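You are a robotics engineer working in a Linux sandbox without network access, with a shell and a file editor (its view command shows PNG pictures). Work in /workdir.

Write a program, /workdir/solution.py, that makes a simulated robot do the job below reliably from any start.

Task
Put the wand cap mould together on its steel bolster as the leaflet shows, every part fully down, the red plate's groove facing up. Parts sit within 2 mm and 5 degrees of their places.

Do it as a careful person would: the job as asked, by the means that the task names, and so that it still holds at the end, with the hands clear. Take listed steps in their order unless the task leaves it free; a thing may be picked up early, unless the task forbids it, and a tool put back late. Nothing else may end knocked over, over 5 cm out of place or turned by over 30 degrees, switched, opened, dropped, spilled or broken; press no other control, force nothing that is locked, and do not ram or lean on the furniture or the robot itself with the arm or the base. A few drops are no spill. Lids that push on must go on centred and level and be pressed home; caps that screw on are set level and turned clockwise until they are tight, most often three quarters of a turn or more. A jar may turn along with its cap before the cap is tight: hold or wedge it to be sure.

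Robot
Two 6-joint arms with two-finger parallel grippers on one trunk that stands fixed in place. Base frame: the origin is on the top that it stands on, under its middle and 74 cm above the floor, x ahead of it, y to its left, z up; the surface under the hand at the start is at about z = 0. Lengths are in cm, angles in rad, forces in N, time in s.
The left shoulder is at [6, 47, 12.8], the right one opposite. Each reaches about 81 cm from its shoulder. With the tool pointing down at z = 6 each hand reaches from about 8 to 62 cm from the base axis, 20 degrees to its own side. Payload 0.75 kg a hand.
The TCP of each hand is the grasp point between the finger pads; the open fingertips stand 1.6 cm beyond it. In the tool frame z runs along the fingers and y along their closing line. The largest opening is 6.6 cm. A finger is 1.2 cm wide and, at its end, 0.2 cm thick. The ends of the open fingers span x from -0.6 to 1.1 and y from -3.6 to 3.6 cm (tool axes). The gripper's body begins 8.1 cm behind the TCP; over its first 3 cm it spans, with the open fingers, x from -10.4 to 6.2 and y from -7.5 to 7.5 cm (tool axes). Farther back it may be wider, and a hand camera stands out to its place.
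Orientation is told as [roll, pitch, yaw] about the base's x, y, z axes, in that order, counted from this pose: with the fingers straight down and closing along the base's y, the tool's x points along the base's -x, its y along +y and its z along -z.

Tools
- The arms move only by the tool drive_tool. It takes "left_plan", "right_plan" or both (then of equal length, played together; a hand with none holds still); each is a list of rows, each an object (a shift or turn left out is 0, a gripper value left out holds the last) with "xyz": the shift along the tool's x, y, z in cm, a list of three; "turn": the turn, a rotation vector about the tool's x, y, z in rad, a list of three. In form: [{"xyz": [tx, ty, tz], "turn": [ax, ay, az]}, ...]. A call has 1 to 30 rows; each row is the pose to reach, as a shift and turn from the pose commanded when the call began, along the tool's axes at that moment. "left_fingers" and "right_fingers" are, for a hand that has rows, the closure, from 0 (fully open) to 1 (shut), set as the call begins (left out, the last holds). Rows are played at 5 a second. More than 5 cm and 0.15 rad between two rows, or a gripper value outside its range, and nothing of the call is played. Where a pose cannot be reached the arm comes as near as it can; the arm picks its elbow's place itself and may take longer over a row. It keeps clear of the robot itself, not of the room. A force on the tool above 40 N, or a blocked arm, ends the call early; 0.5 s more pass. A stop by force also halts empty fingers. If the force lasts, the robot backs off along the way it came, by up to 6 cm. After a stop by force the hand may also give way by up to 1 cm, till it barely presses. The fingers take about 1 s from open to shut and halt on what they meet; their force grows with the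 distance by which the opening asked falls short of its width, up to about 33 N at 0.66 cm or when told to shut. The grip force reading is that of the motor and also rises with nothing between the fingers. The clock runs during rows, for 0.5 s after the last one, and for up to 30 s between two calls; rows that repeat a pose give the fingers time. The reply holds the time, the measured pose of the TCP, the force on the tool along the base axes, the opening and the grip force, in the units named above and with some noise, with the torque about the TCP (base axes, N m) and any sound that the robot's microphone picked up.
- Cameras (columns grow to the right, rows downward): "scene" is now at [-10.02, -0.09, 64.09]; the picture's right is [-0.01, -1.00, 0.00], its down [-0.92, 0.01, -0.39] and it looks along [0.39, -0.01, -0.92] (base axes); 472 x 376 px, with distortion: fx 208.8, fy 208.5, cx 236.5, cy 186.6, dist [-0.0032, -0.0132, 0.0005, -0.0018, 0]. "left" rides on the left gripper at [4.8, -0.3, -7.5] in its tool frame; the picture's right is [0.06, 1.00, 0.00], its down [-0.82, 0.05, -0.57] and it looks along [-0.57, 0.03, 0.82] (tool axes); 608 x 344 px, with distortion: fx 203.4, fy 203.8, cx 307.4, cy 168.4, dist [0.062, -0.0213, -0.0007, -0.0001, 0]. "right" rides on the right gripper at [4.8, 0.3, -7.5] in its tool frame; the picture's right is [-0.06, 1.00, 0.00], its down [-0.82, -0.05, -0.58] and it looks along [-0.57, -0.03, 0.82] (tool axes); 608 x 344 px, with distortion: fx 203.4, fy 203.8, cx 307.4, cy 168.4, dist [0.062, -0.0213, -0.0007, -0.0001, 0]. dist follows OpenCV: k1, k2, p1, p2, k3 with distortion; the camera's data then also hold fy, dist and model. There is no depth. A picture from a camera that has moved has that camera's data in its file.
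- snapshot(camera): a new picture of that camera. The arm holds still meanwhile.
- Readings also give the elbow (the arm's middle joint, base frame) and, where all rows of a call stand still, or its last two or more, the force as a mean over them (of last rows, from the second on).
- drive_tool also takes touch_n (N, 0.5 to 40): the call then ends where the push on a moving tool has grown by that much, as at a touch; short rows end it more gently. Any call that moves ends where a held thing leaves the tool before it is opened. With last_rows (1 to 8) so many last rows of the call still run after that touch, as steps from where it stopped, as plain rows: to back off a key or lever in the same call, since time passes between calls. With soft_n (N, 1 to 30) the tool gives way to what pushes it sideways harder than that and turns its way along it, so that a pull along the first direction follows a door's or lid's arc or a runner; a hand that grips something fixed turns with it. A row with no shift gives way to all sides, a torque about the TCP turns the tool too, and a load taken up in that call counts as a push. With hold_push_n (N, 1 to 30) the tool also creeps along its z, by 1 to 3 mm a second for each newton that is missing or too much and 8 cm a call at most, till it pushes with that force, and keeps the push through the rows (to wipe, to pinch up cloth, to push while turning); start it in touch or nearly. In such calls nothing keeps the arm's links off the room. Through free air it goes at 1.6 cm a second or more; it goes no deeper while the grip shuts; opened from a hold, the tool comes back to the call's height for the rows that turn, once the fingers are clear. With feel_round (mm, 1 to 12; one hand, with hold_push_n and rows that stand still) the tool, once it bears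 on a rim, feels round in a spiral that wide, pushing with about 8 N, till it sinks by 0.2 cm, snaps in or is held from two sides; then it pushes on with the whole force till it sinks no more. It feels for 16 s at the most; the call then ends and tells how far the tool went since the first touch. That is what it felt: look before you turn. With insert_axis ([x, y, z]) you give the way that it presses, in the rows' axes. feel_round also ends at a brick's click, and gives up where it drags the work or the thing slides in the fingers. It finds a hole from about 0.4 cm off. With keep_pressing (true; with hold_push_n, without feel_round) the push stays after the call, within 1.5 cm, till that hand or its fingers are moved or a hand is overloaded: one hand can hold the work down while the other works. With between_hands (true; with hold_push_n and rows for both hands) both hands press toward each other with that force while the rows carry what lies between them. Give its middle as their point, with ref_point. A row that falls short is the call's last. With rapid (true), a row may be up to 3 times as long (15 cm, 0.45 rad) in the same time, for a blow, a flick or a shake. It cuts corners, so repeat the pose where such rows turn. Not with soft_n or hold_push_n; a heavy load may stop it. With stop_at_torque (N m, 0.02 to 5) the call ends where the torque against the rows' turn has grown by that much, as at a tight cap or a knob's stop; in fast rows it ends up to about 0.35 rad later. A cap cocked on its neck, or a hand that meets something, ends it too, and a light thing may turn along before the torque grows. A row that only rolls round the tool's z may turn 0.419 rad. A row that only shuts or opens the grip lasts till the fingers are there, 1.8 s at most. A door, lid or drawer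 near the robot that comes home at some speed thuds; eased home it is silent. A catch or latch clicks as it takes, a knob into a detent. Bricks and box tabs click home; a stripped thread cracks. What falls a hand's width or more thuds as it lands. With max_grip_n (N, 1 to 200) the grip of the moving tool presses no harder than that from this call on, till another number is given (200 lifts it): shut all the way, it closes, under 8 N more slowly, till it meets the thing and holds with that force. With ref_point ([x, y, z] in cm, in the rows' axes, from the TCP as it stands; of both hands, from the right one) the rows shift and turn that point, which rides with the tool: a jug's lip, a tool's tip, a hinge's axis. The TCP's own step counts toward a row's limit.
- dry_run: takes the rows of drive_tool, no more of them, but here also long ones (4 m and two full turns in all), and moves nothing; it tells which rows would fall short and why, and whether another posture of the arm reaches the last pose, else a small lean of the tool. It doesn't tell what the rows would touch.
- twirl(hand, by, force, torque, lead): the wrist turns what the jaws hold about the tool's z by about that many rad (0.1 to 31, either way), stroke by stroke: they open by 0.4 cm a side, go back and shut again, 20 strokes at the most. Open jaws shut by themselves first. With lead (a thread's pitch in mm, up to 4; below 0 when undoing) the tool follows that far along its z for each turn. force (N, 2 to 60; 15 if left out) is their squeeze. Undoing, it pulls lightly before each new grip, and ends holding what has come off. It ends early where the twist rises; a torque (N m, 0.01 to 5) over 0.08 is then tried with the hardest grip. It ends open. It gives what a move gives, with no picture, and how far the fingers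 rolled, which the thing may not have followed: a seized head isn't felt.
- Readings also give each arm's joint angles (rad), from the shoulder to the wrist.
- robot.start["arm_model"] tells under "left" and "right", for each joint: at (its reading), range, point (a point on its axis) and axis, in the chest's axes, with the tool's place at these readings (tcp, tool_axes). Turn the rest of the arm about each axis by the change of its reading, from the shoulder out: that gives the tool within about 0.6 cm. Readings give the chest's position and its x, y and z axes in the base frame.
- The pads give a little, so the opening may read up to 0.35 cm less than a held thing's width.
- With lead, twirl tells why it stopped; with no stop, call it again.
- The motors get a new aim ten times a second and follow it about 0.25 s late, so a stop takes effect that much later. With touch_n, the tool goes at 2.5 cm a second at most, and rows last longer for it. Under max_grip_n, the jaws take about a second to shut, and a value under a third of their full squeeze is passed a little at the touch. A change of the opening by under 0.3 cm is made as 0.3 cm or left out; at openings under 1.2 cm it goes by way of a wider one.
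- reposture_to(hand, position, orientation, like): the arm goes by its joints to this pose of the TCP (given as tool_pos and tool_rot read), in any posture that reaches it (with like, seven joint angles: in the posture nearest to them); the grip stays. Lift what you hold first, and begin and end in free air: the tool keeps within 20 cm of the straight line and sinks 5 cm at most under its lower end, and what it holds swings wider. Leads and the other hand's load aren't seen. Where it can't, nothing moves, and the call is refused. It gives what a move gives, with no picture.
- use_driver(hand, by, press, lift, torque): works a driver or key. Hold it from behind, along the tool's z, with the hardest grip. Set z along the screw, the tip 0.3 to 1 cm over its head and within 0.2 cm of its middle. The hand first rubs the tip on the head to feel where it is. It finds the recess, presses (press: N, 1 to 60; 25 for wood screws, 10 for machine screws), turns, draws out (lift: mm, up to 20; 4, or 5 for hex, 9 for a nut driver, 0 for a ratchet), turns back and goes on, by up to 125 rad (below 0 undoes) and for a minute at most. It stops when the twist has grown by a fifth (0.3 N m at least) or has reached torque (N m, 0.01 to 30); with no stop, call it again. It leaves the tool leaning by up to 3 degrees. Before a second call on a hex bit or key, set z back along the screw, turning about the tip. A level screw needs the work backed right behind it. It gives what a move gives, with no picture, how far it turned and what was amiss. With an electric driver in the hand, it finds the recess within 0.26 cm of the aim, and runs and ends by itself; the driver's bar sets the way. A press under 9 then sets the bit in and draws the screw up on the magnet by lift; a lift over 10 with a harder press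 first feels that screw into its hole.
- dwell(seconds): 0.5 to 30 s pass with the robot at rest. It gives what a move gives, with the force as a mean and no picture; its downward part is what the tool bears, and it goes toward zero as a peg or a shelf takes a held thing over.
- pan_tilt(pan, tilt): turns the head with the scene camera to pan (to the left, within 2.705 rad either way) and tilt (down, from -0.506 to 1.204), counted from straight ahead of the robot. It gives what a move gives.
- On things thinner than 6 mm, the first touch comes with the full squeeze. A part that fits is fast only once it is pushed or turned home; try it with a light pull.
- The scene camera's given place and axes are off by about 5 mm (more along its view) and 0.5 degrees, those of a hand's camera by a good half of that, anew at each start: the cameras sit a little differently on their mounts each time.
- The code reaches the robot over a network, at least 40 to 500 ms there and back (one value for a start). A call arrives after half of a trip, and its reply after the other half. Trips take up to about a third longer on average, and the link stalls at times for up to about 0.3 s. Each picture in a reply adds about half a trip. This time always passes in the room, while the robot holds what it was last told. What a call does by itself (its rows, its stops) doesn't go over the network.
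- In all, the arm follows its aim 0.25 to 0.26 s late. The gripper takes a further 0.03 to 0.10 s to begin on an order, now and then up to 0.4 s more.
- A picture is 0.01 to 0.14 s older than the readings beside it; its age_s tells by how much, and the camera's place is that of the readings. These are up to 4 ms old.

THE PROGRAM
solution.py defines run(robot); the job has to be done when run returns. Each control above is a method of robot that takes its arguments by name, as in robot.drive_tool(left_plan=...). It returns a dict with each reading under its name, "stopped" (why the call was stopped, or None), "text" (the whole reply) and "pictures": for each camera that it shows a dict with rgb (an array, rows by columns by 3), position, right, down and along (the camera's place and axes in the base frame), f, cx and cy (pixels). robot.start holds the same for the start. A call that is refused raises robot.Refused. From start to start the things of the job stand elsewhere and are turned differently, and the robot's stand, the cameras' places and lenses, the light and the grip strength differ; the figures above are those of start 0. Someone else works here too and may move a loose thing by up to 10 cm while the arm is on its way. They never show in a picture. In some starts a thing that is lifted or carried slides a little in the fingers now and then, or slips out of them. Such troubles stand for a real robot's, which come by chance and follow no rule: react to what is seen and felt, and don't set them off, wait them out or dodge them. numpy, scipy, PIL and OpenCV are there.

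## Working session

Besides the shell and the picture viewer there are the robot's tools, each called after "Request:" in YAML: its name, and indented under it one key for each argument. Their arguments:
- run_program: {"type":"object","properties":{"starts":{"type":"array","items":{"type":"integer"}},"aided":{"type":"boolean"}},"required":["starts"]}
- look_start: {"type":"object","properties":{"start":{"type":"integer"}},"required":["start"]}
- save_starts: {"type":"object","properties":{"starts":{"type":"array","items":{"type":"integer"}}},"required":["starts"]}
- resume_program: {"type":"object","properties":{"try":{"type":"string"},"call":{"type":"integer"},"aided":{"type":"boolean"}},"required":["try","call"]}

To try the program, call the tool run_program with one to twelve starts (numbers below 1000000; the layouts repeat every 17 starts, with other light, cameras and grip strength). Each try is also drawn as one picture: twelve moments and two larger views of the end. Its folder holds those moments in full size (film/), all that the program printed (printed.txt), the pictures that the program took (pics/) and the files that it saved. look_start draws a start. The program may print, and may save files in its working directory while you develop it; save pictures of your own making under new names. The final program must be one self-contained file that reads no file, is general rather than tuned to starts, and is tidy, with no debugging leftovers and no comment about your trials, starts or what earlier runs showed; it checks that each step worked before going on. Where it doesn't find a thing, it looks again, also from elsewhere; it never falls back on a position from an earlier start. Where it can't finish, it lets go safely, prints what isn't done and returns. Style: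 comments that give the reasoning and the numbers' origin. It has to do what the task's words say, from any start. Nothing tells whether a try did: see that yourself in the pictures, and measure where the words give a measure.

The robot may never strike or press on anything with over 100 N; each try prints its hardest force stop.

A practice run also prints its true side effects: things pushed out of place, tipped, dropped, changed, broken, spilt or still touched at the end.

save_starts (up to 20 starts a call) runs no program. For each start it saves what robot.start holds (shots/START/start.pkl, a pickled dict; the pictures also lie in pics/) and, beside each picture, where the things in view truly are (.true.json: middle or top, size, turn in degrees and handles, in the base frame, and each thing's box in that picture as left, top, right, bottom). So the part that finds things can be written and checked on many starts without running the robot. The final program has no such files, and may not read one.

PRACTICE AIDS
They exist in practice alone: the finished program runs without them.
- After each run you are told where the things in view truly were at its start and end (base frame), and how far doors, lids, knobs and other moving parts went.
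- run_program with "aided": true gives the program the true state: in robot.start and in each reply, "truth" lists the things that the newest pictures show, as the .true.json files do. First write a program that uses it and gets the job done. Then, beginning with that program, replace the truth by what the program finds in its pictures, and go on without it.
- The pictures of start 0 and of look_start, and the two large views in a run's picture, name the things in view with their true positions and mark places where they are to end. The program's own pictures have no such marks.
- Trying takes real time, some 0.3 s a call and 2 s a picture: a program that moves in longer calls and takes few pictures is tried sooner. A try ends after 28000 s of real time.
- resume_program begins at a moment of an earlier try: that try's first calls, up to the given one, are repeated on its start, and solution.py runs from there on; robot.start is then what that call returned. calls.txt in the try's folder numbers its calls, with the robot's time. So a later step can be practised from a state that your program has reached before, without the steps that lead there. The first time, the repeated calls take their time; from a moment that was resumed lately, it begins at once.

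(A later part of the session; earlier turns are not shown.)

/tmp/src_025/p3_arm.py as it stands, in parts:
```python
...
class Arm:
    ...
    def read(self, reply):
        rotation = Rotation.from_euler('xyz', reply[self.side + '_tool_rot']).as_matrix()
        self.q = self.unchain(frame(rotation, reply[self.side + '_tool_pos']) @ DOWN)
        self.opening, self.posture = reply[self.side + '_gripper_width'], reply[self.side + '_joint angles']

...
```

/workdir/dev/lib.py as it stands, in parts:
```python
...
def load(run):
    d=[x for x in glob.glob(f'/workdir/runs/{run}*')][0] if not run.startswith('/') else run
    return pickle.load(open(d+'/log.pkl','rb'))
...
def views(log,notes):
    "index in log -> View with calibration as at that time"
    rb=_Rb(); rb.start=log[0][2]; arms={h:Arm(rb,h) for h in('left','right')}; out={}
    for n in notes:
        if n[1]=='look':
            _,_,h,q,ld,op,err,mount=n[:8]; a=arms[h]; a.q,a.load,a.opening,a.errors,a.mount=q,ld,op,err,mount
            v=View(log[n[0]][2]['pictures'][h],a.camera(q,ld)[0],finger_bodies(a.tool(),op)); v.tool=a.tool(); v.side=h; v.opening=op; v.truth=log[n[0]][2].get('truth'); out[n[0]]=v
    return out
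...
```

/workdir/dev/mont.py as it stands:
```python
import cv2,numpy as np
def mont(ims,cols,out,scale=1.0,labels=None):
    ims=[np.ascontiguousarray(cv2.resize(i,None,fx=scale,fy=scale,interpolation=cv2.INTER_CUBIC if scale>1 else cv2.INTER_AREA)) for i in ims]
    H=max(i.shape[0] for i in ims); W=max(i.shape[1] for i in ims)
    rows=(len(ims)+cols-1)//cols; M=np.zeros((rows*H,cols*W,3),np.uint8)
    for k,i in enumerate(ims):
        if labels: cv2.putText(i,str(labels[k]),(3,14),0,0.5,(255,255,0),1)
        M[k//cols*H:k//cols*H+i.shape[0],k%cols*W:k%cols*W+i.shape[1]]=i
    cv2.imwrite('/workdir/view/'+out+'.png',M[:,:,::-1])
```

Request:
run_program:
  starts: [89,90,91]

```text
start 89: the program ran to its end; ended at 1775 s after 849 calls; force stops 0; side effects: none; picture: runs/026_start89/film.png
truly, at the start (base frame, cm): mould bolster middle [26.8, -2.7, 1.2], turned -90.0 degrees; gold stripper plate middle [29.8, 31.0, 2.1], turned 0.0 degrees; silver cavity plate middle [15.3, -11.3, 1.1], turned -100.0 degrees; red runner plate middle [29.8, 39.5, 2.1], turned 0.0 degrees; blue top plate middle [29.8, 22.5, 2.3], turned 0.0 degrees; core pin middle [37.1, 0.0, 2.3], turned 38.0 degrees; core pin middle [22.0, -14.8, 2.3], turned 50.0 degrees; core pin middle [20.4, -27.7, 2.3], turned -35.0 degrees; core pin middle [5.9, -30.3, 2.3], turned -51.0 degrees; guide pillar middle [31.8, -19.5, 4.1], turned -90.0 degrees; guide bush middle [31.8, -29.9, 1.7], turned -90.0 degrees; guide pillar middle [31.8, -24.7, 4.1], turned -90.0 degrees; guide bush middle [39.8, -30.0, 1.1], turned -44.0 degrees; sprue bush middle [13.6, -30.3, 1.4], turned -178.0 degrees; locating ring middle [21.5, -48.1, 0.6], turned -41.0 degrees; core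 rack middle [28.8, -30.3, 0.7], turned -90.0 degrees
truly, at the end (base frame, cm): mould bolster middle [26.8, -2.7, 1.2], turned -90.0 degrees; gold stripper plate middle [26.8, -2.7, 2.9], turned 90.0 degrees; silver cavity plate middle [26.8, -2.7, 4.5], turned 90.0 degrees; red runner plate middle [26.8, -2.7, 6.1], turned 90.0 degrees; blue top plate middle [26.8, -2.6, 7.3], turned 90.0 degrees; guide pillar middle [26.8, -9.5, 4.3], turned -63.0 degrees; sprue bush middle [26.8, -2.6, 8.1], turned 97.0 degrees; locating ring middle [26.8, -2.6, 8.6], turned -10.0 degrees; black hose plug middle [42.1, -50.7, 0.7], turned 0.0 degrees; blue hose plug middle [42.1, 45.2, 0.7], turned 180.0 degrees; black hose plug middle [46.5, -50.7, 0.7], turned 0.0 degrees; blue hose plug middle [46.5, 45.2, 0.7], turned -180.0 degrees; core rack middle [28.8, -30.3, 0.7], turned -90.0 degrees; black air hose middle [44.3, -39.5, 0.4]; black hose plug middle [50.6, -50.7, 0.7], turned 0.0 degrees; blue hose plug middle [50.6, 45.2, 0.7], turned 180.0 degrees
The mould is assembled.

start 90: the program ran to its end; ended at 1470 s after 882 calls; force stops 0; side effects: none; picture: runs/026_start90/film.png
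truly, at the start (base frame, cm): mould bolster middle [29.6, 1.7, 1.2], turned -81.0 degrees; gold stripper plate middle [34.8, 36.0, 2.1], turned 0.0 degrees; silver cavity plate middle [34.8, 19.0, 2.7], turned 0.0 degrees; red runner plate middle [34.8, 44.5, 2.1], turned 0.0 degrees; blue top plate middle [34.8, 27.5, 2.3], turned 0.0 degrees; core pin middle [27.3, -43.9, 2.3], turned 105.0 degrees; core pin middle [41.8, -25.2, 2.3], turned 163.0 degrees; core pin middle [18.4, -21.8, 2.3], turned -147.0 degrees; core pin middle [13.6, -25.0, 2.3], turned -39.0 degrees; guide pillar middle [36.8, -14.5, 4.1], turned -90.0 degrees; guide bush middle [36.8, -24.9, 1.7], turned -90.0 degrees; guide pillar middle [36.8, -19.7, 4.1], turned -90.0 degrees; guide bush middle [42.9, -9.7, 1.1], turned 170.0 degrees; sprue bush middle [14.2, -36.4, 1.4], turned -165.0 degrees; locating ring middle [42.4, -16.4, 1.3], turned 1.0 degrees; core rack middle [33.8, -25.3, 0.7], turned -90.0 degrees
truly, at the end (base frame, cm): mould bolster middle [29.6, 1.7, 1.2], turned -82.0 degrees; gold stripper plate middle [29.6, 1.7, 2.9], turned 98.0 degrees; silver cavity plate middle [29.7, 1.7, 4.5], turned 99.0 degrees; red runner plate middle [29.6, 1.6, 6.1], turned 99.0 degrees; blue top plate middle [29.6, 1.6, 7.3], turned 99.0 degrees; guide pillar middle [28.6, 8.4, 4.3], turned -172.0 degrees; guide pillar middle [30.6, -5.1, 4.3], turned -142.0 degrees; sprue bush middle [29.6, 1.7, 8.1], turned 83.0 degrees; locating ring middle [29.6, 1.7, 8.6], turned 67.0 degrees; blue hose plug middle [47.1, 50.2, 0.7], turned 180.0 degrees; black hose plug middle [47.1, -45.7, 0.7], turned 0.0 degrees; plate board middle [34.8, 31.7, 0.8], turned -90.0 degrees; blue hose plug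 middle [51.5, 50.2, 0.7], turned -180.0 degrees; black hose plug middle [51.5, -45.7, 0.7], turned 0.0 degrees; blue air hose middle [49.3, 39.1, 0.4]; blue hose plug middle [55.6, 50.2, 0.7], turned 180.0 degrees
guide pillar: no grip takes the guide pillar where it has to go
guide pillar: the guide pillar cannot be gripped as it lies
The mould is assembled.

start 91: the program ran to its end; ended at 1684 s after 865 calls; force stops 0; side effects: none; picture: runs/026_start91/film.png
truly, at the start (base frame, cm): mould bolster middle [31.8, 2.5, 1.2], turned -72.0 degrees; gold stripper plate middle [34.8, 35.9, 2.1], turned 0.0 degrees; silver cavity plate middle [34.8, 18.9, 2.7], turned 0.0 degrees; red runner plate middle [34.8, 44.4, 2.1], turned 0.0 degrees; blue top plate middle [34.8, 27.4, 2.3], turned 0.0 degrees; core pin middle [42.5, -8.1, 2.3], turned -170.0 degrees; core pin middle [41.6, -42.9, 2.3], turned 121.0 degrees; core pin middle [15.9, -22.3, 2.3], turned -127.0 degrees; core pin middle [15.9, -32.7, 2.3], turned -112.0 degrees; guide pillar middle [36.8, -14.5, 4.1], turned -90.0 degrees; guide bush middle [36.8, -24.9, 1.7], turned -90.0 degrees; guide pillar middle [36.8, -19.7, 4.1], turned -90.0 degrees; guide bush middle [16.0, -2.3, 1.1], turned -93.0 degrees; sprue bush middle [21.8, -22.1, 1.4], turned 19.0 degrees; locating ring middle [45.9, -31.4, 1.0], turned 108.0 degrees; core rack middle [33.8, -25.3, 0.7], turned -90.0 degrees
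truly, at the end (base frame, cm): mould bolster middle [31.8, 2.5, 1.2], turned -72.0 degrees; gold stripper plate middle [31.8, 2.5, 2.9], turned 108.0 degrees; silver cavity plate middle [31.8, 2.5, 4.5], turned 109.0 degrees; red runner plate middle [31.9, 2.5, 6.1], turned 109.0 degrees; blue top plate middle [31.9, 2.5, 7.3], turned 109.0 degrees; guide pillar middle [29.6, 8.9, 4.3], turned 63.0 degrees; guide pillar middle [34.0, -3.9, 4.3], turned 18.0 degrees; sprue bush middle [31.8, 2.5, 8.1], turned -178.0 degrees; locating ring middle [31.8, 2.5, 8.6], turned 178.0 degrees; black hose plug middle [47.1, -45.7, 0.7], turned 0.0 degrees; blue hose plug middle [47.1, 50.2, 0.7], turned 180.0 degrees; plate board middle [34.8, 31.7, 0.8], turned -90.0 degrees; black hose plug middle [51.5, -45.7, 0.7], turned 0.0 degrees; blue hose plug middle [51.5, 50.2, 0.7], turned -180.0 degrees; core rack middle [33.8, -25.3, 0.7], turned -90.0 degrees; blue air hose middle [49.3, 39.0, 0.4]
The mould is assembled.
```

```bash
cd /workdir; cp solution.py /tmp/solution_026.py; cat dev/lib.py dev/aid.py dev/show.py dev/mock.py dev/ed.py; for r in 81 83 84 85 88; do echo == $r; head -c 1500 runs/025_start$r/printed.txt; done
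```

```text
import glob,pickle,sys,os,time
sys.path.insert(0,'/workdir/dev')
for _f in sorted(glob.glob('/workdir/src/p*.py')): exec(compile(open(_f).read(),_f,'exec'))
from mont import mont
np.set_printoptions(linewidth=200,suppress=True,precision=3)
def note(*a): pass
def canvas(v,k=2): return cv2.resize(v.rgb,None,fx=k,fy=k,interpolation=cv2.INTER_CUBIC)
def dots(im,v,P,col=(255,0,0),k=2,r=0):
    for x,y in (v.pixels(P)+0.5)*k-0.5:
        if 0<=x<im.shape[1]-1 and 0<=y<im.shape[0]-1:
            if r: cv2.circle(im,(int(round(x)),int(round(y))),r,col,-1)
            else: im[int(round(y)),int(round(x))]=col
    return im
def crop(im,c,w,h=None):
    h=h or w; x,y=int(c[0]),int(c[1]); p=np.pad(im,((h,h),(w,w),(0,0))); x=np.clip(x,0,im.shape[1]); y=np.clip(y,0,im.shape[0])
    return p[y+h-h//2:y+h+h//2,x+w-w//2:x+w+w//2].copy()
def toolof(r,h): return frame(Rotation.from_euler('xyz',r[h+'_tool_rot']).as_matrix()@np.diag([-1,1,-1]),r[h+'_tool_pos'])
def load(run):
    d=[x for x in glob.glob(f'/workdir/runs/{run}*')][0] if not run.startswith('/') else run
    return pickle.load(open(d+'/log.pkl','rb'))
class _Rb: pass
def views(log,notes):
    "index in log -> View with calibration as at that time"
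    rb=_Rb(); rb.start=log[0][2]; arms={h:Arm(rb,h) for h in('left','right')}; out={}
    for n in notes:
        if n[1]=='look':
            _,_,h,q,ld,op,err,mount=n[:8]; a=arms[h]; a.q,a.load,a.opening,a.errors,a.mount=q,ld,op,err,mount
            v=View(log[n[0]][2]['pictures'][h],a.camera(q,ld)[0],finger_bodies(a.tool(),op)); v.tool=a.tool(); v.side=h; v.opening=op; v.truth=log[n[0]][2].get('truth'); out[n[0]]=v
    return out
SH={s.name:s for s in(BOLSTER,GOLD,SILVER,RED,BLUE,RACK,BOARD,PIN,PILLAR,BUSH,SPRUE,RING)}
def scene_of(log,notes):
    i=[n[0] for n in notes if n[1]=='scene'][0]; p=log[i][2]['pictures']['scene']; return View(p,camera_pose(p))
def truth_of(log,upto=10**9):
    tr={}
    for k,a,r in log[:upto]:
        for t in r.get('truth') or (): tr.setdefault((t['name'],tuple(t['centre'])),t)
    return list(tr.values())
def scatter(sets,xr,yr,title,W=360,H=300):
    im=np.full((H,W,3),255,np.uint8)
    for t in np.linspace(0,1,6):
        cv2.line(im,(int(t*(W-1)),0),(int(t*(W-1)),H),(225,225,225)); cv2.line(im,(0,int((1-t)*(H-1))),(W,int((1-t)*(H-1))),(225,225,225))
        cv2.putText(im,'%.2g'%(xr[0]+t*(xr[1]-xr[0])),(int(t*(W-30)),H-3),0,0.33,(0,120,0)); cv2.putText(im,'%.2g'%(yr[0]+t*(yr[1]-yr[0])),(0,int((1-t)*(H-22))+10),0,0.33,(0,120,0))
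    for xs,ys,col in sets:
        for x,y in zip(xs,ys): cv2.circle(im,(int((x-xr[0])/(xr[1]-xr[0])*W),int((1-(y-yr[0])/(yr[1]-yr[0]))*H)),2,col,-1)
    cv2.putText(im,title,(60,12),0,0.45,(0,0,0)); cv2.rectangle(im,(0,0),(W-1,H-1),(0,0,0)); return im
SHAPES={'mould bolster':BOLSTER,'gold stripper plate':GOLD,'silver cavity plate':SILVER,'red runner plate':RED,'blue top plate':BLUE,'core pin':PIN,'guide pillar':PILLAR,'guide bush':BUSH,'sprue bush':SPRUE,'locating ring':RING,'plate board':BOARD,'core rack':RACK}
def true_poses(t):
    sh=SHAPES[t['name']]; c=np.array(t['centre']); tl=t['tilt']*DEG
    if t['tilt']==0: return [lying_at(c[0],c[1],t['foot_top_z'][0],t['yaw']*DEG)]
    if not sh.round: return [lying_at(*c,t['yaw']*DEG)@turn('y',s*tl)@shift(z=-sh.height/2) for s in(-1,1)]
    return [lying_at(*c,a*DEG)@turn('y',tl)@shift(z=-sh.height/2) for a in range(0,360,10)]
def aided_survey(self):
    for arm in self.arms: arm.anchor(); self.drive(arm,self.rest(arm))
    r=self.robot.snapshot(camera='scene'); note('scene'); seen={}
    def merge(tr):
        for t in tr or (): seen.setdefault((t['name'],tuple(t['centre'])),dict(t))
    merge(r['truth']); merge(self.robot.start['truth'])
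    def build():
        for k,t in seen.items():
            if t['name'] in SHAPES and 'thing' not in t:
                t['thing']=Thing(SHAPES[t['name']],true_poses(t)[0]); self.things.append(t['thing'])
    self.screens=[(block((-21,21),(-1,1),(0,26)),lying_at(42,2,0,-88*DEG))][:0]
    build(); self.bolster=[t for t in self.things if t.shape is BOLSTER][0]; B0=self.bolster.pose
    lf=[t for t in seen.values() if t['name']=='mould leaflet'] or [{'centre':[48,0],'yaw':-90}]
    self.screens=[(Solid([(x,y,z) for x in(-21,21) for y,z in((-9.6,0),(9.6,0),(9.6,26.5),(2,26.5))]),lying_at(*lf[0]['centre'][:2],0,lf[0]['yaw']*DEG))]
    for arm in self.arms[::-1]: self.calibrate(arm)
    note('sweep')
    for v in self.sweep(np.ones(len(MAT)),0.0,8): pass
    for k,a,r in _rec.log: merge(r.get('truth'))
    build(); D=self.bolster.pose@inverse(B0); note('gauge',D)
    for k,t in seen.items():
        if t['name']=='mould leaflet': self.screens=[(Solid([(x,y,z) for x in(-21,21) for y,z in((-9.6,0),(9.6,0),(9.6,26.5),(2,26.5))]),lying_at(*t['centre'][:2],0,t['yaw']*DEG))]
        if 'thing' in t and t['thing'] not in self.calibration.marks: t['thing'].pose=D@t['thing'].pose
    for k,t in seen.items():
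        if 'thing' in t and t['tilt']:
            th=t['thing']; p=D[:3,:3]@t['centre']+D[:3,3]; arm=self.arms[int(p[1]>3)]
            self.travel(arm,next(self.vantages(arm,p,16 if th.shape.round else 22,25*DEG))); v=arm.look()
            f=max((fit([v],th.shape,D@P,spread([.2,.2,.15,.05,.05,.05]),[]) for P in true_poses(t)),key=lambda f:f.support); th.pose=f.pose; note('fit','tilted',th.shape.name,f.pose,f.support)
Job.survey=aided_survey
# python dev/show.py RUN [from to] : prints notes ; python dev/show.py RUN pics i j k : overlays
exec(open('/workdir/dev/lib.py').read())
log,notes=load(sys.argv[1]); args=sys.argv[2:]
def fmt(x):
    if isinstance(x,np.ndarray):
        if x.shape==(4,4): return '@'+str(x[:3,3].round(2))+'t%.0f'%(tilt_of(x)/DEG)
        if x.shape==(6,): return str(np.r_[x[:3],x[3:]/DEG].round(2))
        return str(x.round(2))
    if isinstance(x,(float,np.floating)): return '%.2f'%x
    return str(x)
if args and args[0] in('pics','full'):
    V=views(log,notes); ims=[]; lab=[]
    for i in map(int,args[1:]):
        i=max(k for k in V if k<=i); v=V[i]; k=2 if args[0]=='full' else 3; im=canvas(v,k); c=None
        for n in notes:
            if n[1]=='fit' and i<=n[0]<min([j for j in V if j>i],default=1e9):
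                sh=SH[n[3]]; e=v.edges(sh,n[4],[]); dots(im,v,moved(n[4],e[:,:3]),(255,0,0),k,1 if k==3 else 0)
                if c is None or n[2]!='mould': c=v.pixels(moved(n[4],(0,0,sh.height/2)))*k
        ims.append(im if args[0]=='full' else crop(im,c if c is not None else (912,560),520,420)); lab.append(str(i))
    mont(ims,1 if args[0]=='full' and len(ims)<2 else 2 if args[0]=='full' else 3,'a',1 if args[0]!='full' or len(ims)<2 else 0.66,lab)
else:
    a,b=(int(args[0]),int(args[1])) if len(args)>1 else (0,1e9)
    skip=set(('look','follow')+tuple(x[1:] for x in args[2:] if x[0]=='-'))
    for n in notes:
        if a<=n[0]<=b and n[1] not in skip and not(n[1]=='fit' and n[2] in skip): print(' '.join(fmt(x) for x in n))
    for i,(k,ar,r) in enumerate(log):
        if a<=i<=b and (r.get('stopped') or 'refused' in r or any('short' in x or 'out of reach' in x for x in r)): print(i,k,{x:r[x] for x in r if x in('stopped','refused') or 'short' in x or 'reach' in x})
# kinematic mock without pictures: checks the logic and the planner on all layouts
exec(open('/workdir/dev/lib.py').read())
import json,traceback
exec(open('/workdir/dev/aid.py').read().split('def aided_survey')[0])
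class Mock:
    class Refused(Exception): pass
    def __init__(s,k):
        s.start=pickle.load(open(f'/workdir/shots/{k}/start.pkl','rb')); s.state=dict(s.start); s.state['stopped']=None; s.t=0; s.n=0; s.pics=0; s.cmd={}; s.truth={}
        for f in glob.glob(f'/workdir/shots/{k}/pics/*.true.json'):
            for t in json.load(open(f))['things']: s.truth[(t['name'],tuple(t['centre']))]=t
    def dry_run(s,**a): return {}
    def pan_tilt(s,**a): return dict(s.state)
    def reposture_to(s,hand,**a): s.cmd.pop(hand,None); return dict(s.state)
    def drive_tool(s,**a):
        h='left' if 'left_plan' in a else 'right'; arm=s.arms[h]; rows=a[h+'_plan']; assert 1<=len(rows)<=30
        T0=s.cmd.setdefault(h,arm.chain(arm.aim)[-1]); last=T0
        for r in rows:
            T=T0@motion(np.r_[r['xyz'],r['turn']]); d=step_of(inverse(last)@T); assert length(d[:3])<5 and length(d[3:])<0.15,d; last=T
        s.cmd[h]=T; aim=arm.unchain(T); q=aim.copy()
        for _ in range(4): q=aim-arm.lag(q,arm.heading)
        R=arm.chain(q)[-1]; s.state[h+'_tool_pos']=R[:3,3]; s.state[h+'_tool_rot']=Rotation.from_matrix((R@DOWN)[:3,:3]).as_euler('xyz')
        if h+'_fingers' in a:
            w=(1-a[h+'_fingers'])*OPEN
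            s.state[h+'_gripper_width']=w if w>0 else s.width-0.11
        s.t+=0.2*len(rows)+0.9; s.n+=1
        return dict(s.state)
shows_groove=lambda v,p:True
class MJob(Job):
    def sight(s,arm): s.robot.pics+=1
    def relocate(s,arm,thing): s.robot.width=thing.shape.width; return arm.look()
    def see_grip(s,arm,view): return arm.grip
    def see_mould(s,view,carried=()):
        stack,others=s.landmarks(view,list(carried)); s.robot.counts.append(len(view.edges(stack,s.bolster.pose,others)))
        return s.bolster.pose
    def see_seat(s,views,seat,thing):
        n=len(views[-1].edges(seat.shape,s.place_of(seat),[(a,shift(z=-0.2)@b) for a,b in s.bodies(thing)])); s.robot.counts.append(f'[{n}]'); return np.eye(4)
    def offsets(s,views,seats):
        s.k=getattr(s,'k',0)+1; return np.array([[np.cos(s.k*0.8),np.sin(s.k*0.8)]]*2)*0.2*(s.k<5)
    def find_missing(s): raise Trouble('mock: missing '+str([x.name for x in s.missing()]))
    def glance(s,pan=0):
        s.park(); p=s.robot.start['pictures']['scene']; return View(p,camera_pose(p))
    def survey(s):
        for arm in s.arms: arm.anchor()
        s.park()
        p=s.robot.start['pictures']['scene']; s.overview=View(p,camera_pose(p))
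        for t in s.robot.truth.values():
            if t['name'] in SHAPES: P=true_poses(t); s.things.append(Thing(SHAPES[t['name']],P[np.random.randint(len(P))]))
            if t['name']=='mould leaflet': s.screens=[(Solid([(x,y,z) for x in(-21,21) for y,z in((-9.6,0),(9.6,0),(9.6,26.5),(2,26.5))]),lying_at(*t['centre'][:2],0,t['yaw']*DEG))]
        for sh in s.missing():      # things that the first pictures do not show
            for _ in range(KIT[sh]-sum(t.shape is sh for t in s.things)):
                t=Thing(sh,shift(25,0)); x,y=s.free_spots(t)[0]; t.pose=shift(x,y); s.things.append(t)
        s.bolster=[t for t in s.things if t.shape is BOLSTER][0]
        for arm in s.arms[::-1]:
            try: s.calibrate(arm)
            except Trouble: pass
def _look(s):
    s.robot.pics+=1; return s.preview(s.q)
Arm.look=_look
def _fm(s,p): s.mount_found=True
Arm.find_mount=_fm
plans=[]
def note(*a):
    if a[0]=='plan':
        T=a[3]@a[4]; plans.append(f"{a[1].split()[0][:3]}{a[1].split()[1][:2]}:{a[2][0]}{math.degrees(math.asin(-T[2,0]))*-1:.0f}")
if __name__=='__main__':
  for k in map(int,sys.argv[1:]):
    np.random.seed(k); t0=time.process_time(); r=Mock(k); r.counts=[]; j=MJob(r); r.arms={a.side:a for a in j.arms}; plans.clear()
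    try: j.run(); res='ok'
    except Exception: res=traceback.format_exc()[-700:]
    print(k,res,'t=%.0f calls=%d pics=%d cpu=%.0f'%(r.t,r.n,r.pics,time.process_time()-t0),' '.join(plans),'\n   ',*r.counts,flush=True)
def edit(p,*pairs):
    s=open(p).read()
    for a,b in pairs:
        if isinstance(a,tuple):
            i=s.index(a[0]); j=s.index(a[1],i) if a[1] else len(s); s=s[:i]+b+s[j:]
        else:
            assert s.count(a)==1,(p,a,s.count(a)); s=s.replace(a,b)
    open(p,'w').write(s)
== 81
silver plate: DROPPED ON PURPOSE
guide bush: DROPPED ON PURPOSE
red plate: DROPPED ON PURPOSE
blue plate: DROPPED ON PURPOSE
sprue bush: the right arm was stopped: stopped in row 6 (right hand): the held thing left the tool; the commanded pose is now the measured one
sprue bush: the sprue bush cannot be gripped as it lies
sprue bush: the sprue bush cannot be gripped as it lies
sprue bush: the sprue bush cannot be gripped as it lies
sprue bush: the sprue bush cannot be gripped as it lies
sprue bush: no sprue bush is to be found
sprue bush: no sprue bush is to be found
sprue bush: no sprue bush is to be found
sprue bush: no sprue bush is to be found
sprue bush: no sprue bush is to be found
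FAILED sprue bush
Not done: sprue bush
real 3739 s, cpu 672 s
== 83
guide pillar: DROPPED ON PURPOSE
guide bush: the guide bush is not where it was
blue plate: DROPPED ON PURPOSE
sprue bush: DROPPED ON PURPOSE
sprue bush: the sprue bush cannot be gripped as it lies
sprue bush: the sprue bush cannot be gripped as it lies
sprue bush: the sprue bush cannot be gripped as it lies
sprue bush: the sprue bush cannot be gripped as it lies
sprue bush: the sprue bush cannot be gripped as it lies
sprue bush: no sprue bush is to be found
sprue bush: no sprue bush is to be found
sprue bush: no sprue bush is to be found
sprue bush: no sprue bush is to be found
FAILED sprue bush
locating ring: DROPPED ON PURPOSE
Not done: sprue bush
real 7058 s, cpu 3662 s
== 84
core pin: DROPPED ON PURPOSE
core pin: the core pin is not where it was
core pin: no grip takes the core pin where it has to go
core pin: DROPPED ON PURPOSE
core pin: the core pin does not lie as it seemed to
gold plate: DROPPED ON PURPOSE
silver plate: DROPPED ON PURPOSE
silver plate: the silver plate cannot be gripped as it lies
silver plate: the silver plate cannot be gripped as it lies
silver plate: the silver plate cannot be gripped as it lies
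silver plate: the silver plate cannot be gripped as it lies
silver plate: the silver plate cannot be gripped as it lies
silver plate: the silver plate cannot be gripped as it lies
silver plate: the silver plate cannot be gripped as it lies
silver plate: the silver plate cannot be gripped as it lies
silver plate: the silver plate cannot be gripped as it lies
FAILED silver plate
Not done: silver plate, guide bush, guide bush, red plate, blue plate, sprue bush, locating ring
real 2341 s, cpu 385 s
== 85
gold plate: DROPPED ON PURPOSE
gold plate: no gold plate is to be found
gold plate: no gold plate is to be found
gold plate: no gold plate is to be found
gold plate: no gold plate is to be found
gold plate: the gold plate cannot be gripped as it lies
gold plate: the gold plate cannot be gripped as it lies
gold plate: the gold plate cannot be gripped as it lies
gold plate: the gold plate cannot be gripped as it lies
gold plate: the gold plate cannot be gripped as it lies
FAILED gold plate
Not done: gold plate, silver plate, guide bush, guide bush, red plate, blue plate, sprue bush, locating ring
real 1169 s, cpu 164 s
== 88
silver plate: DROPPED ON PURPOSE
guide bush: DROPPED ON PURPOSE
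guide bush: the guide bush cannot be gripped as it lies
guide bush: the guide bush cannot be gripped as it lies
guide bush: the guide bush cannot be gripped as it lies
guide bush: DROPPED ON PURPOSE
red plate: DROPPED ON PURPOSE
red plate: the red plate cannot be gripped as it lies
red plate: the red plate cannot be gripped as it lies
red plate: the red plate cannot be gripped as it lies
red plate: the red plate cannot be gripped as it lies
red plate: the red plate cannot be gripped as it lies
red plate: the red plate cannot be gripped as it lies
red plate: the red plate cannot be gripped as it lies
red plate: the red plate cannot be gripped as it lies
red plate: the red plate cannot be gripped as it lies
FAILED red plate
Not done: red plate, blue plate, sprue bush, locating ring
real 2593 s, cpu 472 s
```

```bash
cd /workdir; cat src/p2_vision.py
```

```text
# ----------------------------------------------------------------------------------------------
# Fitting shapes to the edges in a picture
# ----------------------------------------------------------------------------------------------

BORDER = 60         # the widest search, in pixels


def edge_directions(image):
    gx, gy = cv2.Sobel(image, -1, 1, 0) / 8, cv2.Sobel(image, -1, 0, 1) / 8
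    field = np.dstack([(gx * gx - gy * gy).sum(2), 2 * (gx * gy).sum(2)])
    return field / (np.linalg.norm(field, axis=2, keepdims=True) + 0.03 ** 2)


def doubled(normals):
    """Directions as doubled angles, so that an edge counts the same whichever side is lighter."""
    return np.stack([normals[..., 0] ** 2 - normals[..., 1] ** 2, 2 * normals.prod(-1)], -1).astype(np.float32)


def camera_pose(picture):
    axes = np.c_[picture['right'], picture['down'], picture['along']]
    return frame(Rotation.from_matrix(axes).as_matrix(), picture['position'])


class View:
    """A picture with its camera, and the fingers that stand in it."""

    def __init__(self, picture, pose, fingers=()):
        self.picture, self.rgb, self.pose, self.fingers = picture, picture['rgb'], pose, list(fingers)
        self.size = np.array(self.rgb.shape[1::-1])
        self.focus = np.array([picture['f'], picture.get('fy', picture['f'])])
        self.centre = np.array([picture['cx'], picture['cy']])
        self.lens = np.array(picture.get('dist', np.zeros(5)), float)
        self.explained = np.zeros(self.rgb.shape[:2], np.float32)       # 1 along the edges of known things

    @cached_property
    def log(self):
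        """In logarithms an edge is as strong in the shade as in the light; the 25 keeps grain down."""
        return cv2.GaussianBlur(np.log(self.rgb.astype(np.float32) + 25), (0, 0), 0.7)

    @cached_property
    def directions(self):
        """Per pixel, the direction of the edge there as a doubled angle, weighted by its clarity."""
        return edge_directions(self.log)

    @cached_property
    def soft_directions(self):
        return np.pad(cv2.GaussianBlur(self.directions, (0, 0), 1.3), ((BORDER, BORDER), (BORDER, BORDER), (0, 0)))

    @cached_property
    def tones(self):
        """The tone of each pixel.  The mat is told by its green."""
        L = np.log(cv2.GaussianBlur(self.rgb.astype(np.float32), (0, 0), 0.7) + 5)
        tones = np.dstack([L.mean(2), L[..., 0] - L[..., 1], L[..., 2] - L[..., 1]])
        green = (tones[..., 0] > 3.5) & (tones[..., 1] < -0.25) & (np.abs(tones[..., 2] + 0.22) < 0.2)
        return tones - (np.median(tones[green], axis=0) if green.mean() > 0.01 else np.float32([4.7, -0.46, -0.17]))

    def shift_by(self, T):
        self.pose, self.fingers = T @ self.pose, [(solid, T @ pose) for solid, pose in self.fingers]

    def likeness(self, tone, where=...):
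        """How like the tone each pixel is, from 0 to 1.  Strong colours scatter more."""
        scatter = np.float32([0.4] + [0.08 + 0.2 * math.hypot(tone[1] - 0.44, tone[2] - 0.14)] * 2)
        return np.exp(-0.5 * (((self.tones[where] - np.float32(tone)) / scatter) ** 2).sum(-1))

    def silhouette(self, bodies):
        mask = np.zeros(self.rgb.shape[:2], np.uint8)
        for solid, pose in bodies:
            corners = moved(pose, solid.corners)
            if moved(inverse(self.pose), corners)[:, 2].min() > 1:
                cv2.fillConvexPoly(mask, cv2.convexHull(self.pixels(corners).round().astype(np.int32)), 1)
        return mask > 0

    def contrast(self, shape, pose):
        """How much more like a part's tone the picture is within its outline than on any side of it."""
        mask, free = self.silhouette([(solid, pose) for solid in shape.solids]).astype(np.uint8), ~self.silhouette(self.fingers)
        zones = cv2.erode(mask, np.ones((5, 5))), cv2.dilate(mask, np.ones((15, 15))) - cv2.dilate(mask, np.ones((5, 5)))
        core, around = (self.likeness(shape.tone, (zone > 0) & free) for zone in zones)
        return core.mean() - np.percentile(around, 90) if min(len(core), len(around)) > 4 else 0.0

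    def pixels(self, points):
        P = moved(inverse(self.pose), points)
        depth = np.maximum(P[..., 2], 1e-3)
        x, y = P[..., 0] / depth, P[..., 1] / depth
        k1, k2, p1, p2, k3 = self.lens
        r = np.minimum(x * x + y * y, 3.3)      # beyond the picture's corners the polynomial folds back
        return np.stack([x * k + 2 * p1 * x * y + p2 * (r + 2 * x * x),
                         y * k + 2 * p2 * x * y + p1 * (r + 2 * y * y)], -1) * self.focus + self.centre

    def ground(self, pixels, height):
        """The points at the given height that the pixels show."""
        flat = ((np.array(pixels, float) - self.centre) / self.focus).reshape(-1, 1, 2)
        flat = cv2.undistortPoints(flat, np.eye(3), self.lens).reshape(-1, 2)
        rays = np.c_[flat, np.ones(len(flat))] @ self.pose[:3, :3].T
        return self.pose[:3, 3] + rays * ((height - self.pose[2, 3]) / np.minimum(rays[:, 2:], -1e-3))

    def inside(self, pixels):
        return ((pixels > 3) & (pixels < self.size - 4)).all(-1)

    def sample(self, image, pixels):
        grid = pixels.reshape(-1, pixels.shape[-2], 2).astype(np.float32)
        values = cv2.remap(image, grid, None, cv2.INTER_LINEAR, borderMode=cv2.BORDER_REPLICATE)
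        return values.reshape(pixels.shape[:-1] + image.shape[2:])

    def visible(self, points, others, own=()):
        """Which points are in the picture and hidden neither by their own thing nor by another."""
        seen, eye = self.inside(self.pixels(points)), self.pose[:3, 3]
        middle = points.mean(0)
        way, wide = middle - eye, np.linalg.norm(points - middle, axis=1).max()
        for bodies, margin in ((own, -0.03), (others, 0.08), (self.fingers, 0.12)):
            for solid, pose in bodies:
                centre = moved(pose, solid.middle) - eye
                if seen.any() and length(centre - way * min(1, max(0, centre @ way / (way @ way)))) < solid.radius + wide + 0.2:
                    back = inverse(pose)
                    seen[seen] = ~solid.hides(moved(back, eye), moved(back, points[seen]), margin)
        return seen

    def edges(self, shape, pose, others):
        """The shape's edge points that this view can see, in the shape's own frame."""
        found = []
        for part, place, own in shape.parts:
            edges = part.edges(moved(inverse(pose @ place), self.pose[:3, 3]))
            edges = np.c_[moved(place, edges[:, :3]), edges[:, 3:] @ place[:3, :3].T]
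            own = [(solid, pose @ where) for solid, where in own]
            found.append(edges[self.visible(moved(pose, edges[:, :3]), others, own)])
        return np.vstack(found)

    def trace(self, edges, pose, offsets=0):
        """Where edge points fall in the picture, and the unit normals of the edges there."""
        at = self.pixels(moved(pose, edges[:, :3]) + offsets)
        along = unit(self.pixels(moved(pose, edges[:, :3] + 0.01 * edges[:, 3:]) + offsets) - at)
        return at, along[..., ::-1] * (1, -1)

    def nearest_edges(self, at, normals, reach):
        """Along each normal: how far the likeliest edge is, and how clear it is (0 to 1)."""
        steps = np.arange(-reach - 1, reach + 1.01, 0.5)
        points = at[:, None] + steps[:, None] * normals[:, None]
        along = normals[:, None, ::-1] * (1, -1)
        profile = sum(self.sample(self.log, points + k * along) for k in (-1, 0, 1)) / 3
        slope = np.linalg.norm(profile[:, 2:] - profile[:, :-2], axis=2)
        peak = (slope[:, 1:-1] >= slope[:, :-2]) & (slope[:, 1:-1] > slope[:, 2:])
        merit = peak * np.sqrt(slope[:, 1:-1]) * np.exp(-0.85 * (steps[2:-2] / reach) ** 2)
        best, rows = merit.argmax(1), np.arange(len(at))
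        a, b, c = (slope[rows, best + k] for k in range(3))
        distance = steps[best + 2] + 0.25 * (a - c) / np.minimum(a - 2 * b + c, -1e-6)
        return distance, np.clip(b / 0.08, 0, 1) * peak.any(1)

    def best_shift(self, at, normals, reach):
        """The shift of the picture, up to reach pixels, at which most edge points find an edge."""
        total, n = 0, 2 * reach + 1
        for (x, y), direction in zip(np.round(at).astype(int) + BORDER - reach, doubled(normals)):
            total = total + self.soft_directions[y:y + n, x:x + n] @ direction
        y, x = np.unravel_index(total.argmax(), total.shape)
        return total.max() / (len(at) + 20), np.array([x, y]) - reach

    def knots(self):
        """Pixels round which edges run in all directions, as they do round a small part."""
        field = self.directions * (1 - cv2.dilate(self.silhouette(self.fingers).astype(np.uint8), np.ones((9, 9))))[..., None]
        mixed = cv2.GaussianBlur(np.linalg.norm(field, axis=2), (0, 0), 6) - np.linalg.norm(cv2.GaussianBlur(field, (0, 0), 6), axis=2)
        return np.argwhere((mixed == cv2.dilate(mixed, np.ones((17, 17)))) & (mixed > 0.33))[:, ::-1]

    def agreement(self, shape, pose, others):
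        """How well the picture's edges run along those of a turned part: weighted sums, and their
        weights, for its two ends and two sides.  Rims within its outline are faint and count less."""
        edges = self.edges(shape, pose, others)
        if len(edges) < 25:
            return np.zeros((2, 4))
        eye = moved(inverse(pose), self.pose[:3, 3])
        within = np.any([solid.hides(eye, 2 * edges[:, :3] - eye, -0.07) for solid in shape.solids], axis=0)
        at, normals = self.trace(edges, pose)
        foot, top = self.pixels(moved(pose, [(0, 0, 0), (0, 0, shape.height)]))
        outward = normals * np.sign(((at - (foot + top) / 2) * normals).sum(1, keepdims=True))
        quarters = np.round((np.arctan2(*outward.T) - math.atan2(*(top - foot))) / (math.pi / 2)).astype(int) % 4
        at = at[None] + self.best_shift(at, normals, 4)[1]
        weights = np.where(within, 0.3, 1) * (1 - self.sample(self.explained, at)[0])
        agree = (self.sample(self.directions, at)[0] * doubled(normals)).sum(1)
        return np.array([np.bincount(quarters, weights * agree, 4), np.bincount(quarters, weights, 4)])


class Fit:
    """A pose found in pictures.  support is the share of the visible edge points that lie on an
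    edge; information is the inverse covariance that the pictures alone give the pose."""

    def __init__(self, pose, support=0.0, count=0, information=np.zeros((6, 6))):
        self.pose, self.support, self.count, self.information = pose, support, count, information


# Edge points scatter by 0.3 px, but neighbours share their errors: each is counted as 1 px.
def pull(targets, pose, expected, stiffness, tolerance):
    """Moves the pose till its edge points lie on their targets, tied to the expected pose."""
    for _ in range(3):
        information, force = np.zeros((6, 6)), np.zeros(6)
        for view, points, goals, normals, weights in targets:
            at = view.pixels(moved(pose, points))
            misses = ((goals - at) * normals).sum(1)
            nudged = view.pixels(moved(pose, points + 1e-3 * np.eye(3)[:, None]))
            slopes = ((nudged - at) * normals).sum(2).T / 1e-3
            J = np.c_[slopes, np.cross(points, slopes)]
            w = weights / (1 + (misses / tolerance) ** 2)
            information += J.T @ (J * w[:, None])
            force += J.T @ (w * misses)
        force += stiffness @ step_of(inverse(pose) @ expected)
        pose = pose @ motion(np.linalg.solve(information + stiffness, force))
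    return pose, information


def spread(deviations, about=np.eye(4)):
    """The stiffness that ties a pose to its expectation, from the standard deviations of its
    shifts along, and turns about, the axes of a frame within the shape."""
    back = about[:3, :3].T
    lever = np.block([[back, back @ np.cross(np.eye(3), about[:3, 3]).T], [np.zeros((3, 3)), back]])
    return lever.T @ np.diag(np.array(deviations, float) ** -2) @ lever


def fit(views, shape, expected, stiffness, others=(), reaches=(4, 3, 2, 1.5), start=None):
    """Fits the shape to the edges within reach of where it is expected."""
    pose = expected if start is None else start
    result = Fit(pose)
    for k, reach in enumerate(reaches):
        if k < 3:
            seen = [(view, view.edges(shape, pose, others)) for view in views]
            seen = [(view, edges) for view, edges in seen if len(edges) >= 8]
        if not seen:
            return Fit(expected)
        targets = []
        for view, edges in seen:
            at, normals = view.trace(edges, pose)
            distance, clarity = view.nearest_edges(at, normals, reach)
            targets.append((view, edges[:, :3], at + distance[:, None] * normals, normals, clarity))
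        pose, information = pull(targets, pose, expected, stiffness, reach / 3)
        hits = np.concatenate([clarity * (np.abs(((goals - view.pixels(moved(pose, points))) * normals).sum(1)) < 0.8)
                               for view, points, goals, normals, clarity in targets])
        result = Fit(pose, hits.mean(), len(hits), information)
    return result


def search(view, shape, expected, stiffness, others, reach, variants=(np.eye(4),)):
    """Like fit, for a shape that may be up to reach pixels from where it is expected."""
    best = None
    for variant in variants:
        pose = expected @ variant
        edges = view.edges(shape, pose, others)
        if len(edges) >= 8:
            at, normals = view.trace(edges, pose)
            score, offset = view.best_shift(at, normals, reach)
            if best is None or score > best[0]:
                best = score, pose, (view, edges[:, :3], at + offset, normals, np.ones(len(at)))
    if best is None:
        return Fit(expected)
    start = pull([best[2]], best[1], expected, stiffness, 1e3)[0]
    return fit([view], shape, expected, stiffness, others, (6, 4, 3, 2, 1.5) if reach > 20 else (4, 3, 2, 1.5), start)


def scan(view, shape, likeness, attitude, yaws):
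    """The place and yaw, anywhere on the table, at which a slab best matches in colour and edges."""
    places = np.array(list(itertools.product(np.arange(2, 66, 0.5), np.arange(-58, 58, 0.5), [0])))

    def colour(points, places):
        return view.sample(likeness, view.pixels(points + places[:, None])).mean(1)

    near = cv2.dilate(cv2.blur(likeness, (3, 3)), np.ones((13, 13), np.uint8))
    middles = view.sample(near, view.pixels(moved(attitude, (0, 0, shape.height)) + places[:, None]))[:, 0]
    places = places[middles >= 0.5 * middles.max()]
    best = 0.0, np.eye(4)
    for pose in (turn('z', yaw) @ attitude for yaw in yaws):
        colours = colour(moved(pose, shape.face), places) - 0.7 * colour(moved(pose, shape.outer), places)
        few = np.argsort(-colours)[:150]
        at, normals = view.trace(shape.outline[::len(shape.outline) // 90], pose, places[few, None])
        scores = colours[few] + (view.sample(view.soft_directions, at + BORDER) * doubled(normals)).sum(2).mean(1)
        best = max(best, (scores.max(), shift(*places[few[scores.argmax()]]) @ pose), key=lambda option: option[0])
    return best
```

```bash
cd /workdir; export OMP_NUM_THREADS=1; python dev/show.py 025_start81 870 960 -lower -cal | cut -c1-200 | head -60; echo; python dev/show.py 025_start84 825 880 -lower -cal | cut -c1-200| head -30; echo; python dev/show.py 025_start85 460 2000 -lower -cal | cut -c1-200| head -50;  echo; python dev/show.py 025_start88 1050 1110 -lower -cal | cut -c1-200| head -20
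```

```text
873 reached [-0.02  0.02  0.04]
874 fit pre sprue bush @[ 12.83 -20.24  -0.04]t0 0.99 [ 0.02 -0.   -0.01  0.    0.   -0.  ] 1.08
875 shut sprue bush 2.26
878 trouble the right arm was stopped: stopped in row 6 (right hand): the held thing left the tool; the commanded pose is now the measured one
889 scene
892 guess sprue bush @[ 16.65 -25.14   1.16]t90 0.72 0.00
892 guess sprue bush @[ 16.65 -25.14   1.16]t90 0.72 0.00
892 guess sprue bush @[ 16.02 -27.4    0.02]t0 0.56 0.00
892 guess sprue bush @[ 16.02 -27.47   0.01]t0 0.55 0.00
892 guess sprue bush @[ 16.24 -24.76   0.44]t60 0.61 0.00
892 guess sprue bush @[ 16.25 -24.76   0.43]t60 0.61 0.00
895 guess sprue bush @[ 16.65 -25.14   1.16]t90 0.88 0.61
895 trouble the sprue bush cannot be gripped as it lies
902 scene
905 guess sprue bush @[ 16.18 -24.89   0.5 ]t59 0.52 0.00
905 guess sprue bush @[ 16.47 -25.08   0.59]t62 0.52 0.00
905 guess sprue bush @[ 16.64 -25.16   1.15]t90 0.53 0.00
908 guess sprue bush @[ 16.63 -25.16   1.23]t90 0.75 0.61
908 guess sprue bush @[ 16.64 -25.16   1.15]t90 0.62 0.61
908 guess sprue bush @[ 16.18 -24.89   0.5 ]t59 0.58 0.60
908 guess sprue bush @[ 16.47 -25.08   0.59]t62 0.56 0.60
911 guess sprue bush @[ 16.63 -25.16   1.23]t90 0.82 0.91
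917 guess locating ring @[ 22.36 -26.1    1.5 ]t1 0.80 0.00
917 guess locating ring @[ 22.34 -26.1    1.74]t8 0.80 0.00
917 guess locating ring @[ 22.6  -26.42   2.27]t31 0.66 0.00
917 guess locating ring @[ 21.12 -26.32   2.59]t32 0.53 0.00
920 guess locating ring @[ 22.18 -26.13   1.86]t10 0.90 0.04
920 guess locating ring @[ 22.4  -26.11   1.5 ]t1 0.86 0.04
920 guess locating ring @[ 22.36 -26.1    1.5 ]t1 0.84 0.04
920 guess locating ring @[ 22.34 -26.1    1.74]t8 0.82 0.04
920 guess locating ring @[ 22.59 -26.37   2.34]t31 0.73 0.04
920 guess locating ring @[ 22.6  -26.42   2.27]t31 0.70 0.04
920 guess locating ring @[ 21.12 -26.32   2.59]t32 0.55 0.04
923 guess locating ring @[ 22.4  -26.11   1.5 ]t1 0.93 0.46
923 trouble the sprue bush cannot be gripped as it lies
930 scene
936 guess sprue bush @[ 16.6  -25.13   1.19]t90 0.55 0.62
939 guess sprue bush @[ 16.56 -25.18   1.19]t90 0.70 0.92
939 guess sprue bush @[ 16.6  -25.13   1.19]t90 0.58 0.92
942 guess sprue bush @[ 16.56 -25.18   1.19]t90 0.73 1.15
942 guess sprue bush @[ 16.51 -25.15   1.18]t90 0.73 1.15
942 guess sprue bush @[ 16.51 -25.15   1.18]t90 0.73 1.15
942 guess sprue bush @[ 16.6  -25.13   1.19]t90 0.59 1.15
942 guess sprue bush @[ 16.56 -25.18   1.19]t90 0.73 1.15
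945 guess locating ring @[ 22.34 -26.12   1.55]t1 0.73 0.00
945 guess locating ring @[ 22.36 -26.13   2.07]t12 0.62 0.00
945 guess locating ring @[ 22.6  -26.49   2.23]t33 0.57 0.00
945 guess locating ring @[ 21.07 -25.84   2.48]t30 0.56 0.00
948 guess locating ring @[ 22.34 -26.12   1.55]t1 0.77 0.04
948 guess locating ring @[ 22.39 -26.11   1.46]t1 0.76 0.04
948 guess locating ring @[ 22.58 -25.76   1.55]t0 0.70 0.04
948 guess locating ring @[ 22.12 -26.15   1.86]t12 0.73 0.04
948 guess locating ring @[ 22.36 -26.13   2.07]t12 0.65 0.04
948 guess locating ring @[ 22.6  -26.49   2.23]t33 0.64 0.04
948 guess locating ring @[ 22.56 -26.44   2.29]t32 0.61 0.04
948 guess locating ring @[ 20.85 -25.54   2.9 ]t29 0.58 0.05
948 guess locating ring @[ 21.07 -25.84   2.48]t30 0.56 0.05
951 guess locating ring @[ 22.34 -26.12   1.55]t1 0.83 0.47
951 trouble the sprue bush cannot be gripped as it lies
958 scene

827 fit slid silver plate @[43.15  1.27 10.67]t0 0.61 [-0.03  0.    0.02 -0.23 -0.46  0.17]
827 fit grip silver plate @[43.15  1.27 10.67]t0 0.61 [-0.03  0.    0.02 -0.23 -0.45  0.17]
827 fit mould bolster @[32.7   1.51 -0.02]t0 0.93 [ 0.09  0.11 -0.02 -0.32  0.   -0.11] 165
830 dropped silver plate @[32.96  1.35 10.55]t1
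831 trouble DROPPED ON PURPOSE
840 fit mould bolster @[32.64  1.62 -0.06]t0 1.00 [-0.02  0.04 -0.06 -0.01 -0.   -0.01] 97
840 fit seat silver plate @[32.47  1.53  7.97]t2 0.48 [ 0.07 -0.12  4.57  1.11 -1.64 -1.21] 0.29
843 fit mould bolster @[32.62  1.56 -0.02]t0 1.00 [ 0.04  0.02 -0.02 -0.01 -0.03 -0.16] 66
843 fit seat silver plate @[32.83  1.59  7.8 ]t2 0.33 [ 0.01  0.23  4.4  -0.68 -2.24 -0.99] 0.16
846 fit mould bolster @[32.7   1.58  0.01]t0 1.00 [ 0.02  0.1   0.01 -0.03 -0.01 -0.25] 160
846 fit seat silver plate @[32.43  1.72  8.1 ]t2 0.36 [-0.12 -0.17  4.7  -1.58 -1.06 -0.04] 0.20
851 scene
851 scan silver plate 1.43 @[37.5  2.   3.5]t0
861 fit examine silver plate @[40.15  1.22 -0.12]t0 0.68 [ 0.84  2.53 -3.62  0.36  0.11 -1.66] 715
864 trouble the silver plate cannot be gripped as it lies
871 scene
871 scan silver plate 1.43 @[37.5  2.   3.5]t0

460 fit pre gold plate @[34.71 35.69  1.63]t0 0.87 [-0.04  0.01 -0.01  0.3   0.02 -0.01] 0.87
461 shut gold plate 5.35
466 dropped gold plate @[24.37 -0.13 10.9 ]t2
467 trouble DROPPED ON PURPOSE
478 scene
478 scan gold plate 0.48 @[25.5 13.5  6.5]t0
480 scene
480 scan gold plate 0.46 @[29.   9.5  0.8]t0
482 scene
482 scan gold plate 0.46 @[25.5 13.   6.5]t0
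486 trouble no gold plate is to be found
493 scene
493 scan gold plate 0.44 @[25.5 13.5  6.5]t0
495 scene
495 scan gold plate 0.47 @[27.   9.5  3.5]t0
497 scene
497 scan gold plate 0.47 @[27.5 13.5  3.5]t0
500 trouble no gold plate is to be found
506 scene
506 scan gold plate 0.46 @[25.5 13.5  6.5]t0
508 scene
508 scan gold plate 0.47 @[27.   9.5  3.5]t0
510 scene
510 scan gold plate 0.47 @[27.5 13.5  3.5]t0
513 trouble no gold plate is to be found
519 scene
519 scan gold plate 0.48 @[25.5 13.5  6.5]t0
521 scene
521 scan gold plate 0.47 @[27.   9.5  3.5]t0
523 scene
523 scan gold plate 0.47 @[25.5 13.   6.5]t0
526 trouble no gold plate is to be found
532 scene
532 scan gold plate 0.46 @[25.5 13.5  6.5]t0
534 scene
534 scan gold plate 0.58 @[28.   6.5  0.8]t0
547 fit examine gold plate @[27.51  5.39  2.37]t2 0.93 [1.15 0.1  1.57 2.39 0.22 3.53] 726
550 trouble the gold plate cannot be gripped as it lies
557 scene
557 scan gold plate 0.46 @[25.5 13.5  6.5]t0
559 scene
559 scan gold plate 0.67 @[26.5  6.5  3.5]t0
571 fit examine gold plate @[27.58  5.4   2.36]t3 0.90 [ 0.88  1.05 -1.14  3.36  0.41  8.69] 717
574 trouble the gold plate cannot be gripped as it lies
581 scene
581 scan gold plate 0.47 @[25.5 13.5  6.5]t0
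583 scene
583 scan gold plate 0.61 @[28.   6.5  0.8]t0
596 fit examine gold plate @[27.59  5.42  2.39]t2 0.91 [1.1  0.25 1.59 2.39 0.23 3.24] 725
599 trouble the gold plate cannot be gripped as it lies

1052 dropped red plate @[26.56  7.97  9.73]t4
1053 trouble DROPPED ON PURPOSE
1064 scene
1064 scan red plate 1.25 @[30.5 15.   0.8]t0
1074 fit examine red plate @[30.93 14.25  1.77]t21 0.81 [ 0.27  0.63  0.97 21.22 -0.83 -0.61] 534
1077 trouble the red plate cannot be gripped as it lies
1084 scene
1084 scan red plate 1.25 @[30.5 15.   0.8]t0
1094 fit examine red plate @[30.9  14.25  1.76]t21 0.82 [ 0.3   0.61  0.96 21.02 -0.81 -0.53] 534
1097 trouble the red plate cannot be gripped as it lies
1104 scene
1104 scan red plate 1.25 @[30.5 15.   0.8]t0
```

```bash
cd /workdir; export OMP_NUM_THREADS=1; cat > dev/an80.py <<'EOF'
exec(open('/workdir/dev/lib.py').read())
ims=[];lab=[]
for run,idx in (('025_start81',[892,895]),('025_start84',[855,858]),('025_start85',[541,544]),('025_start88',[1068,1071]),('025_start83',[985,1000])):
    log,notes=load(run); V=views(log,notes)
    for i in idx:
        i=max(k for k in V if k<=i); ims.append(V[i].rgb); lab.append(run[-2:]+':'+str(i))
    del log,notes,V
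mont(ims,2,'a',1,lab)
EOF
python dev/an80.py
```

```text
(no output)
```

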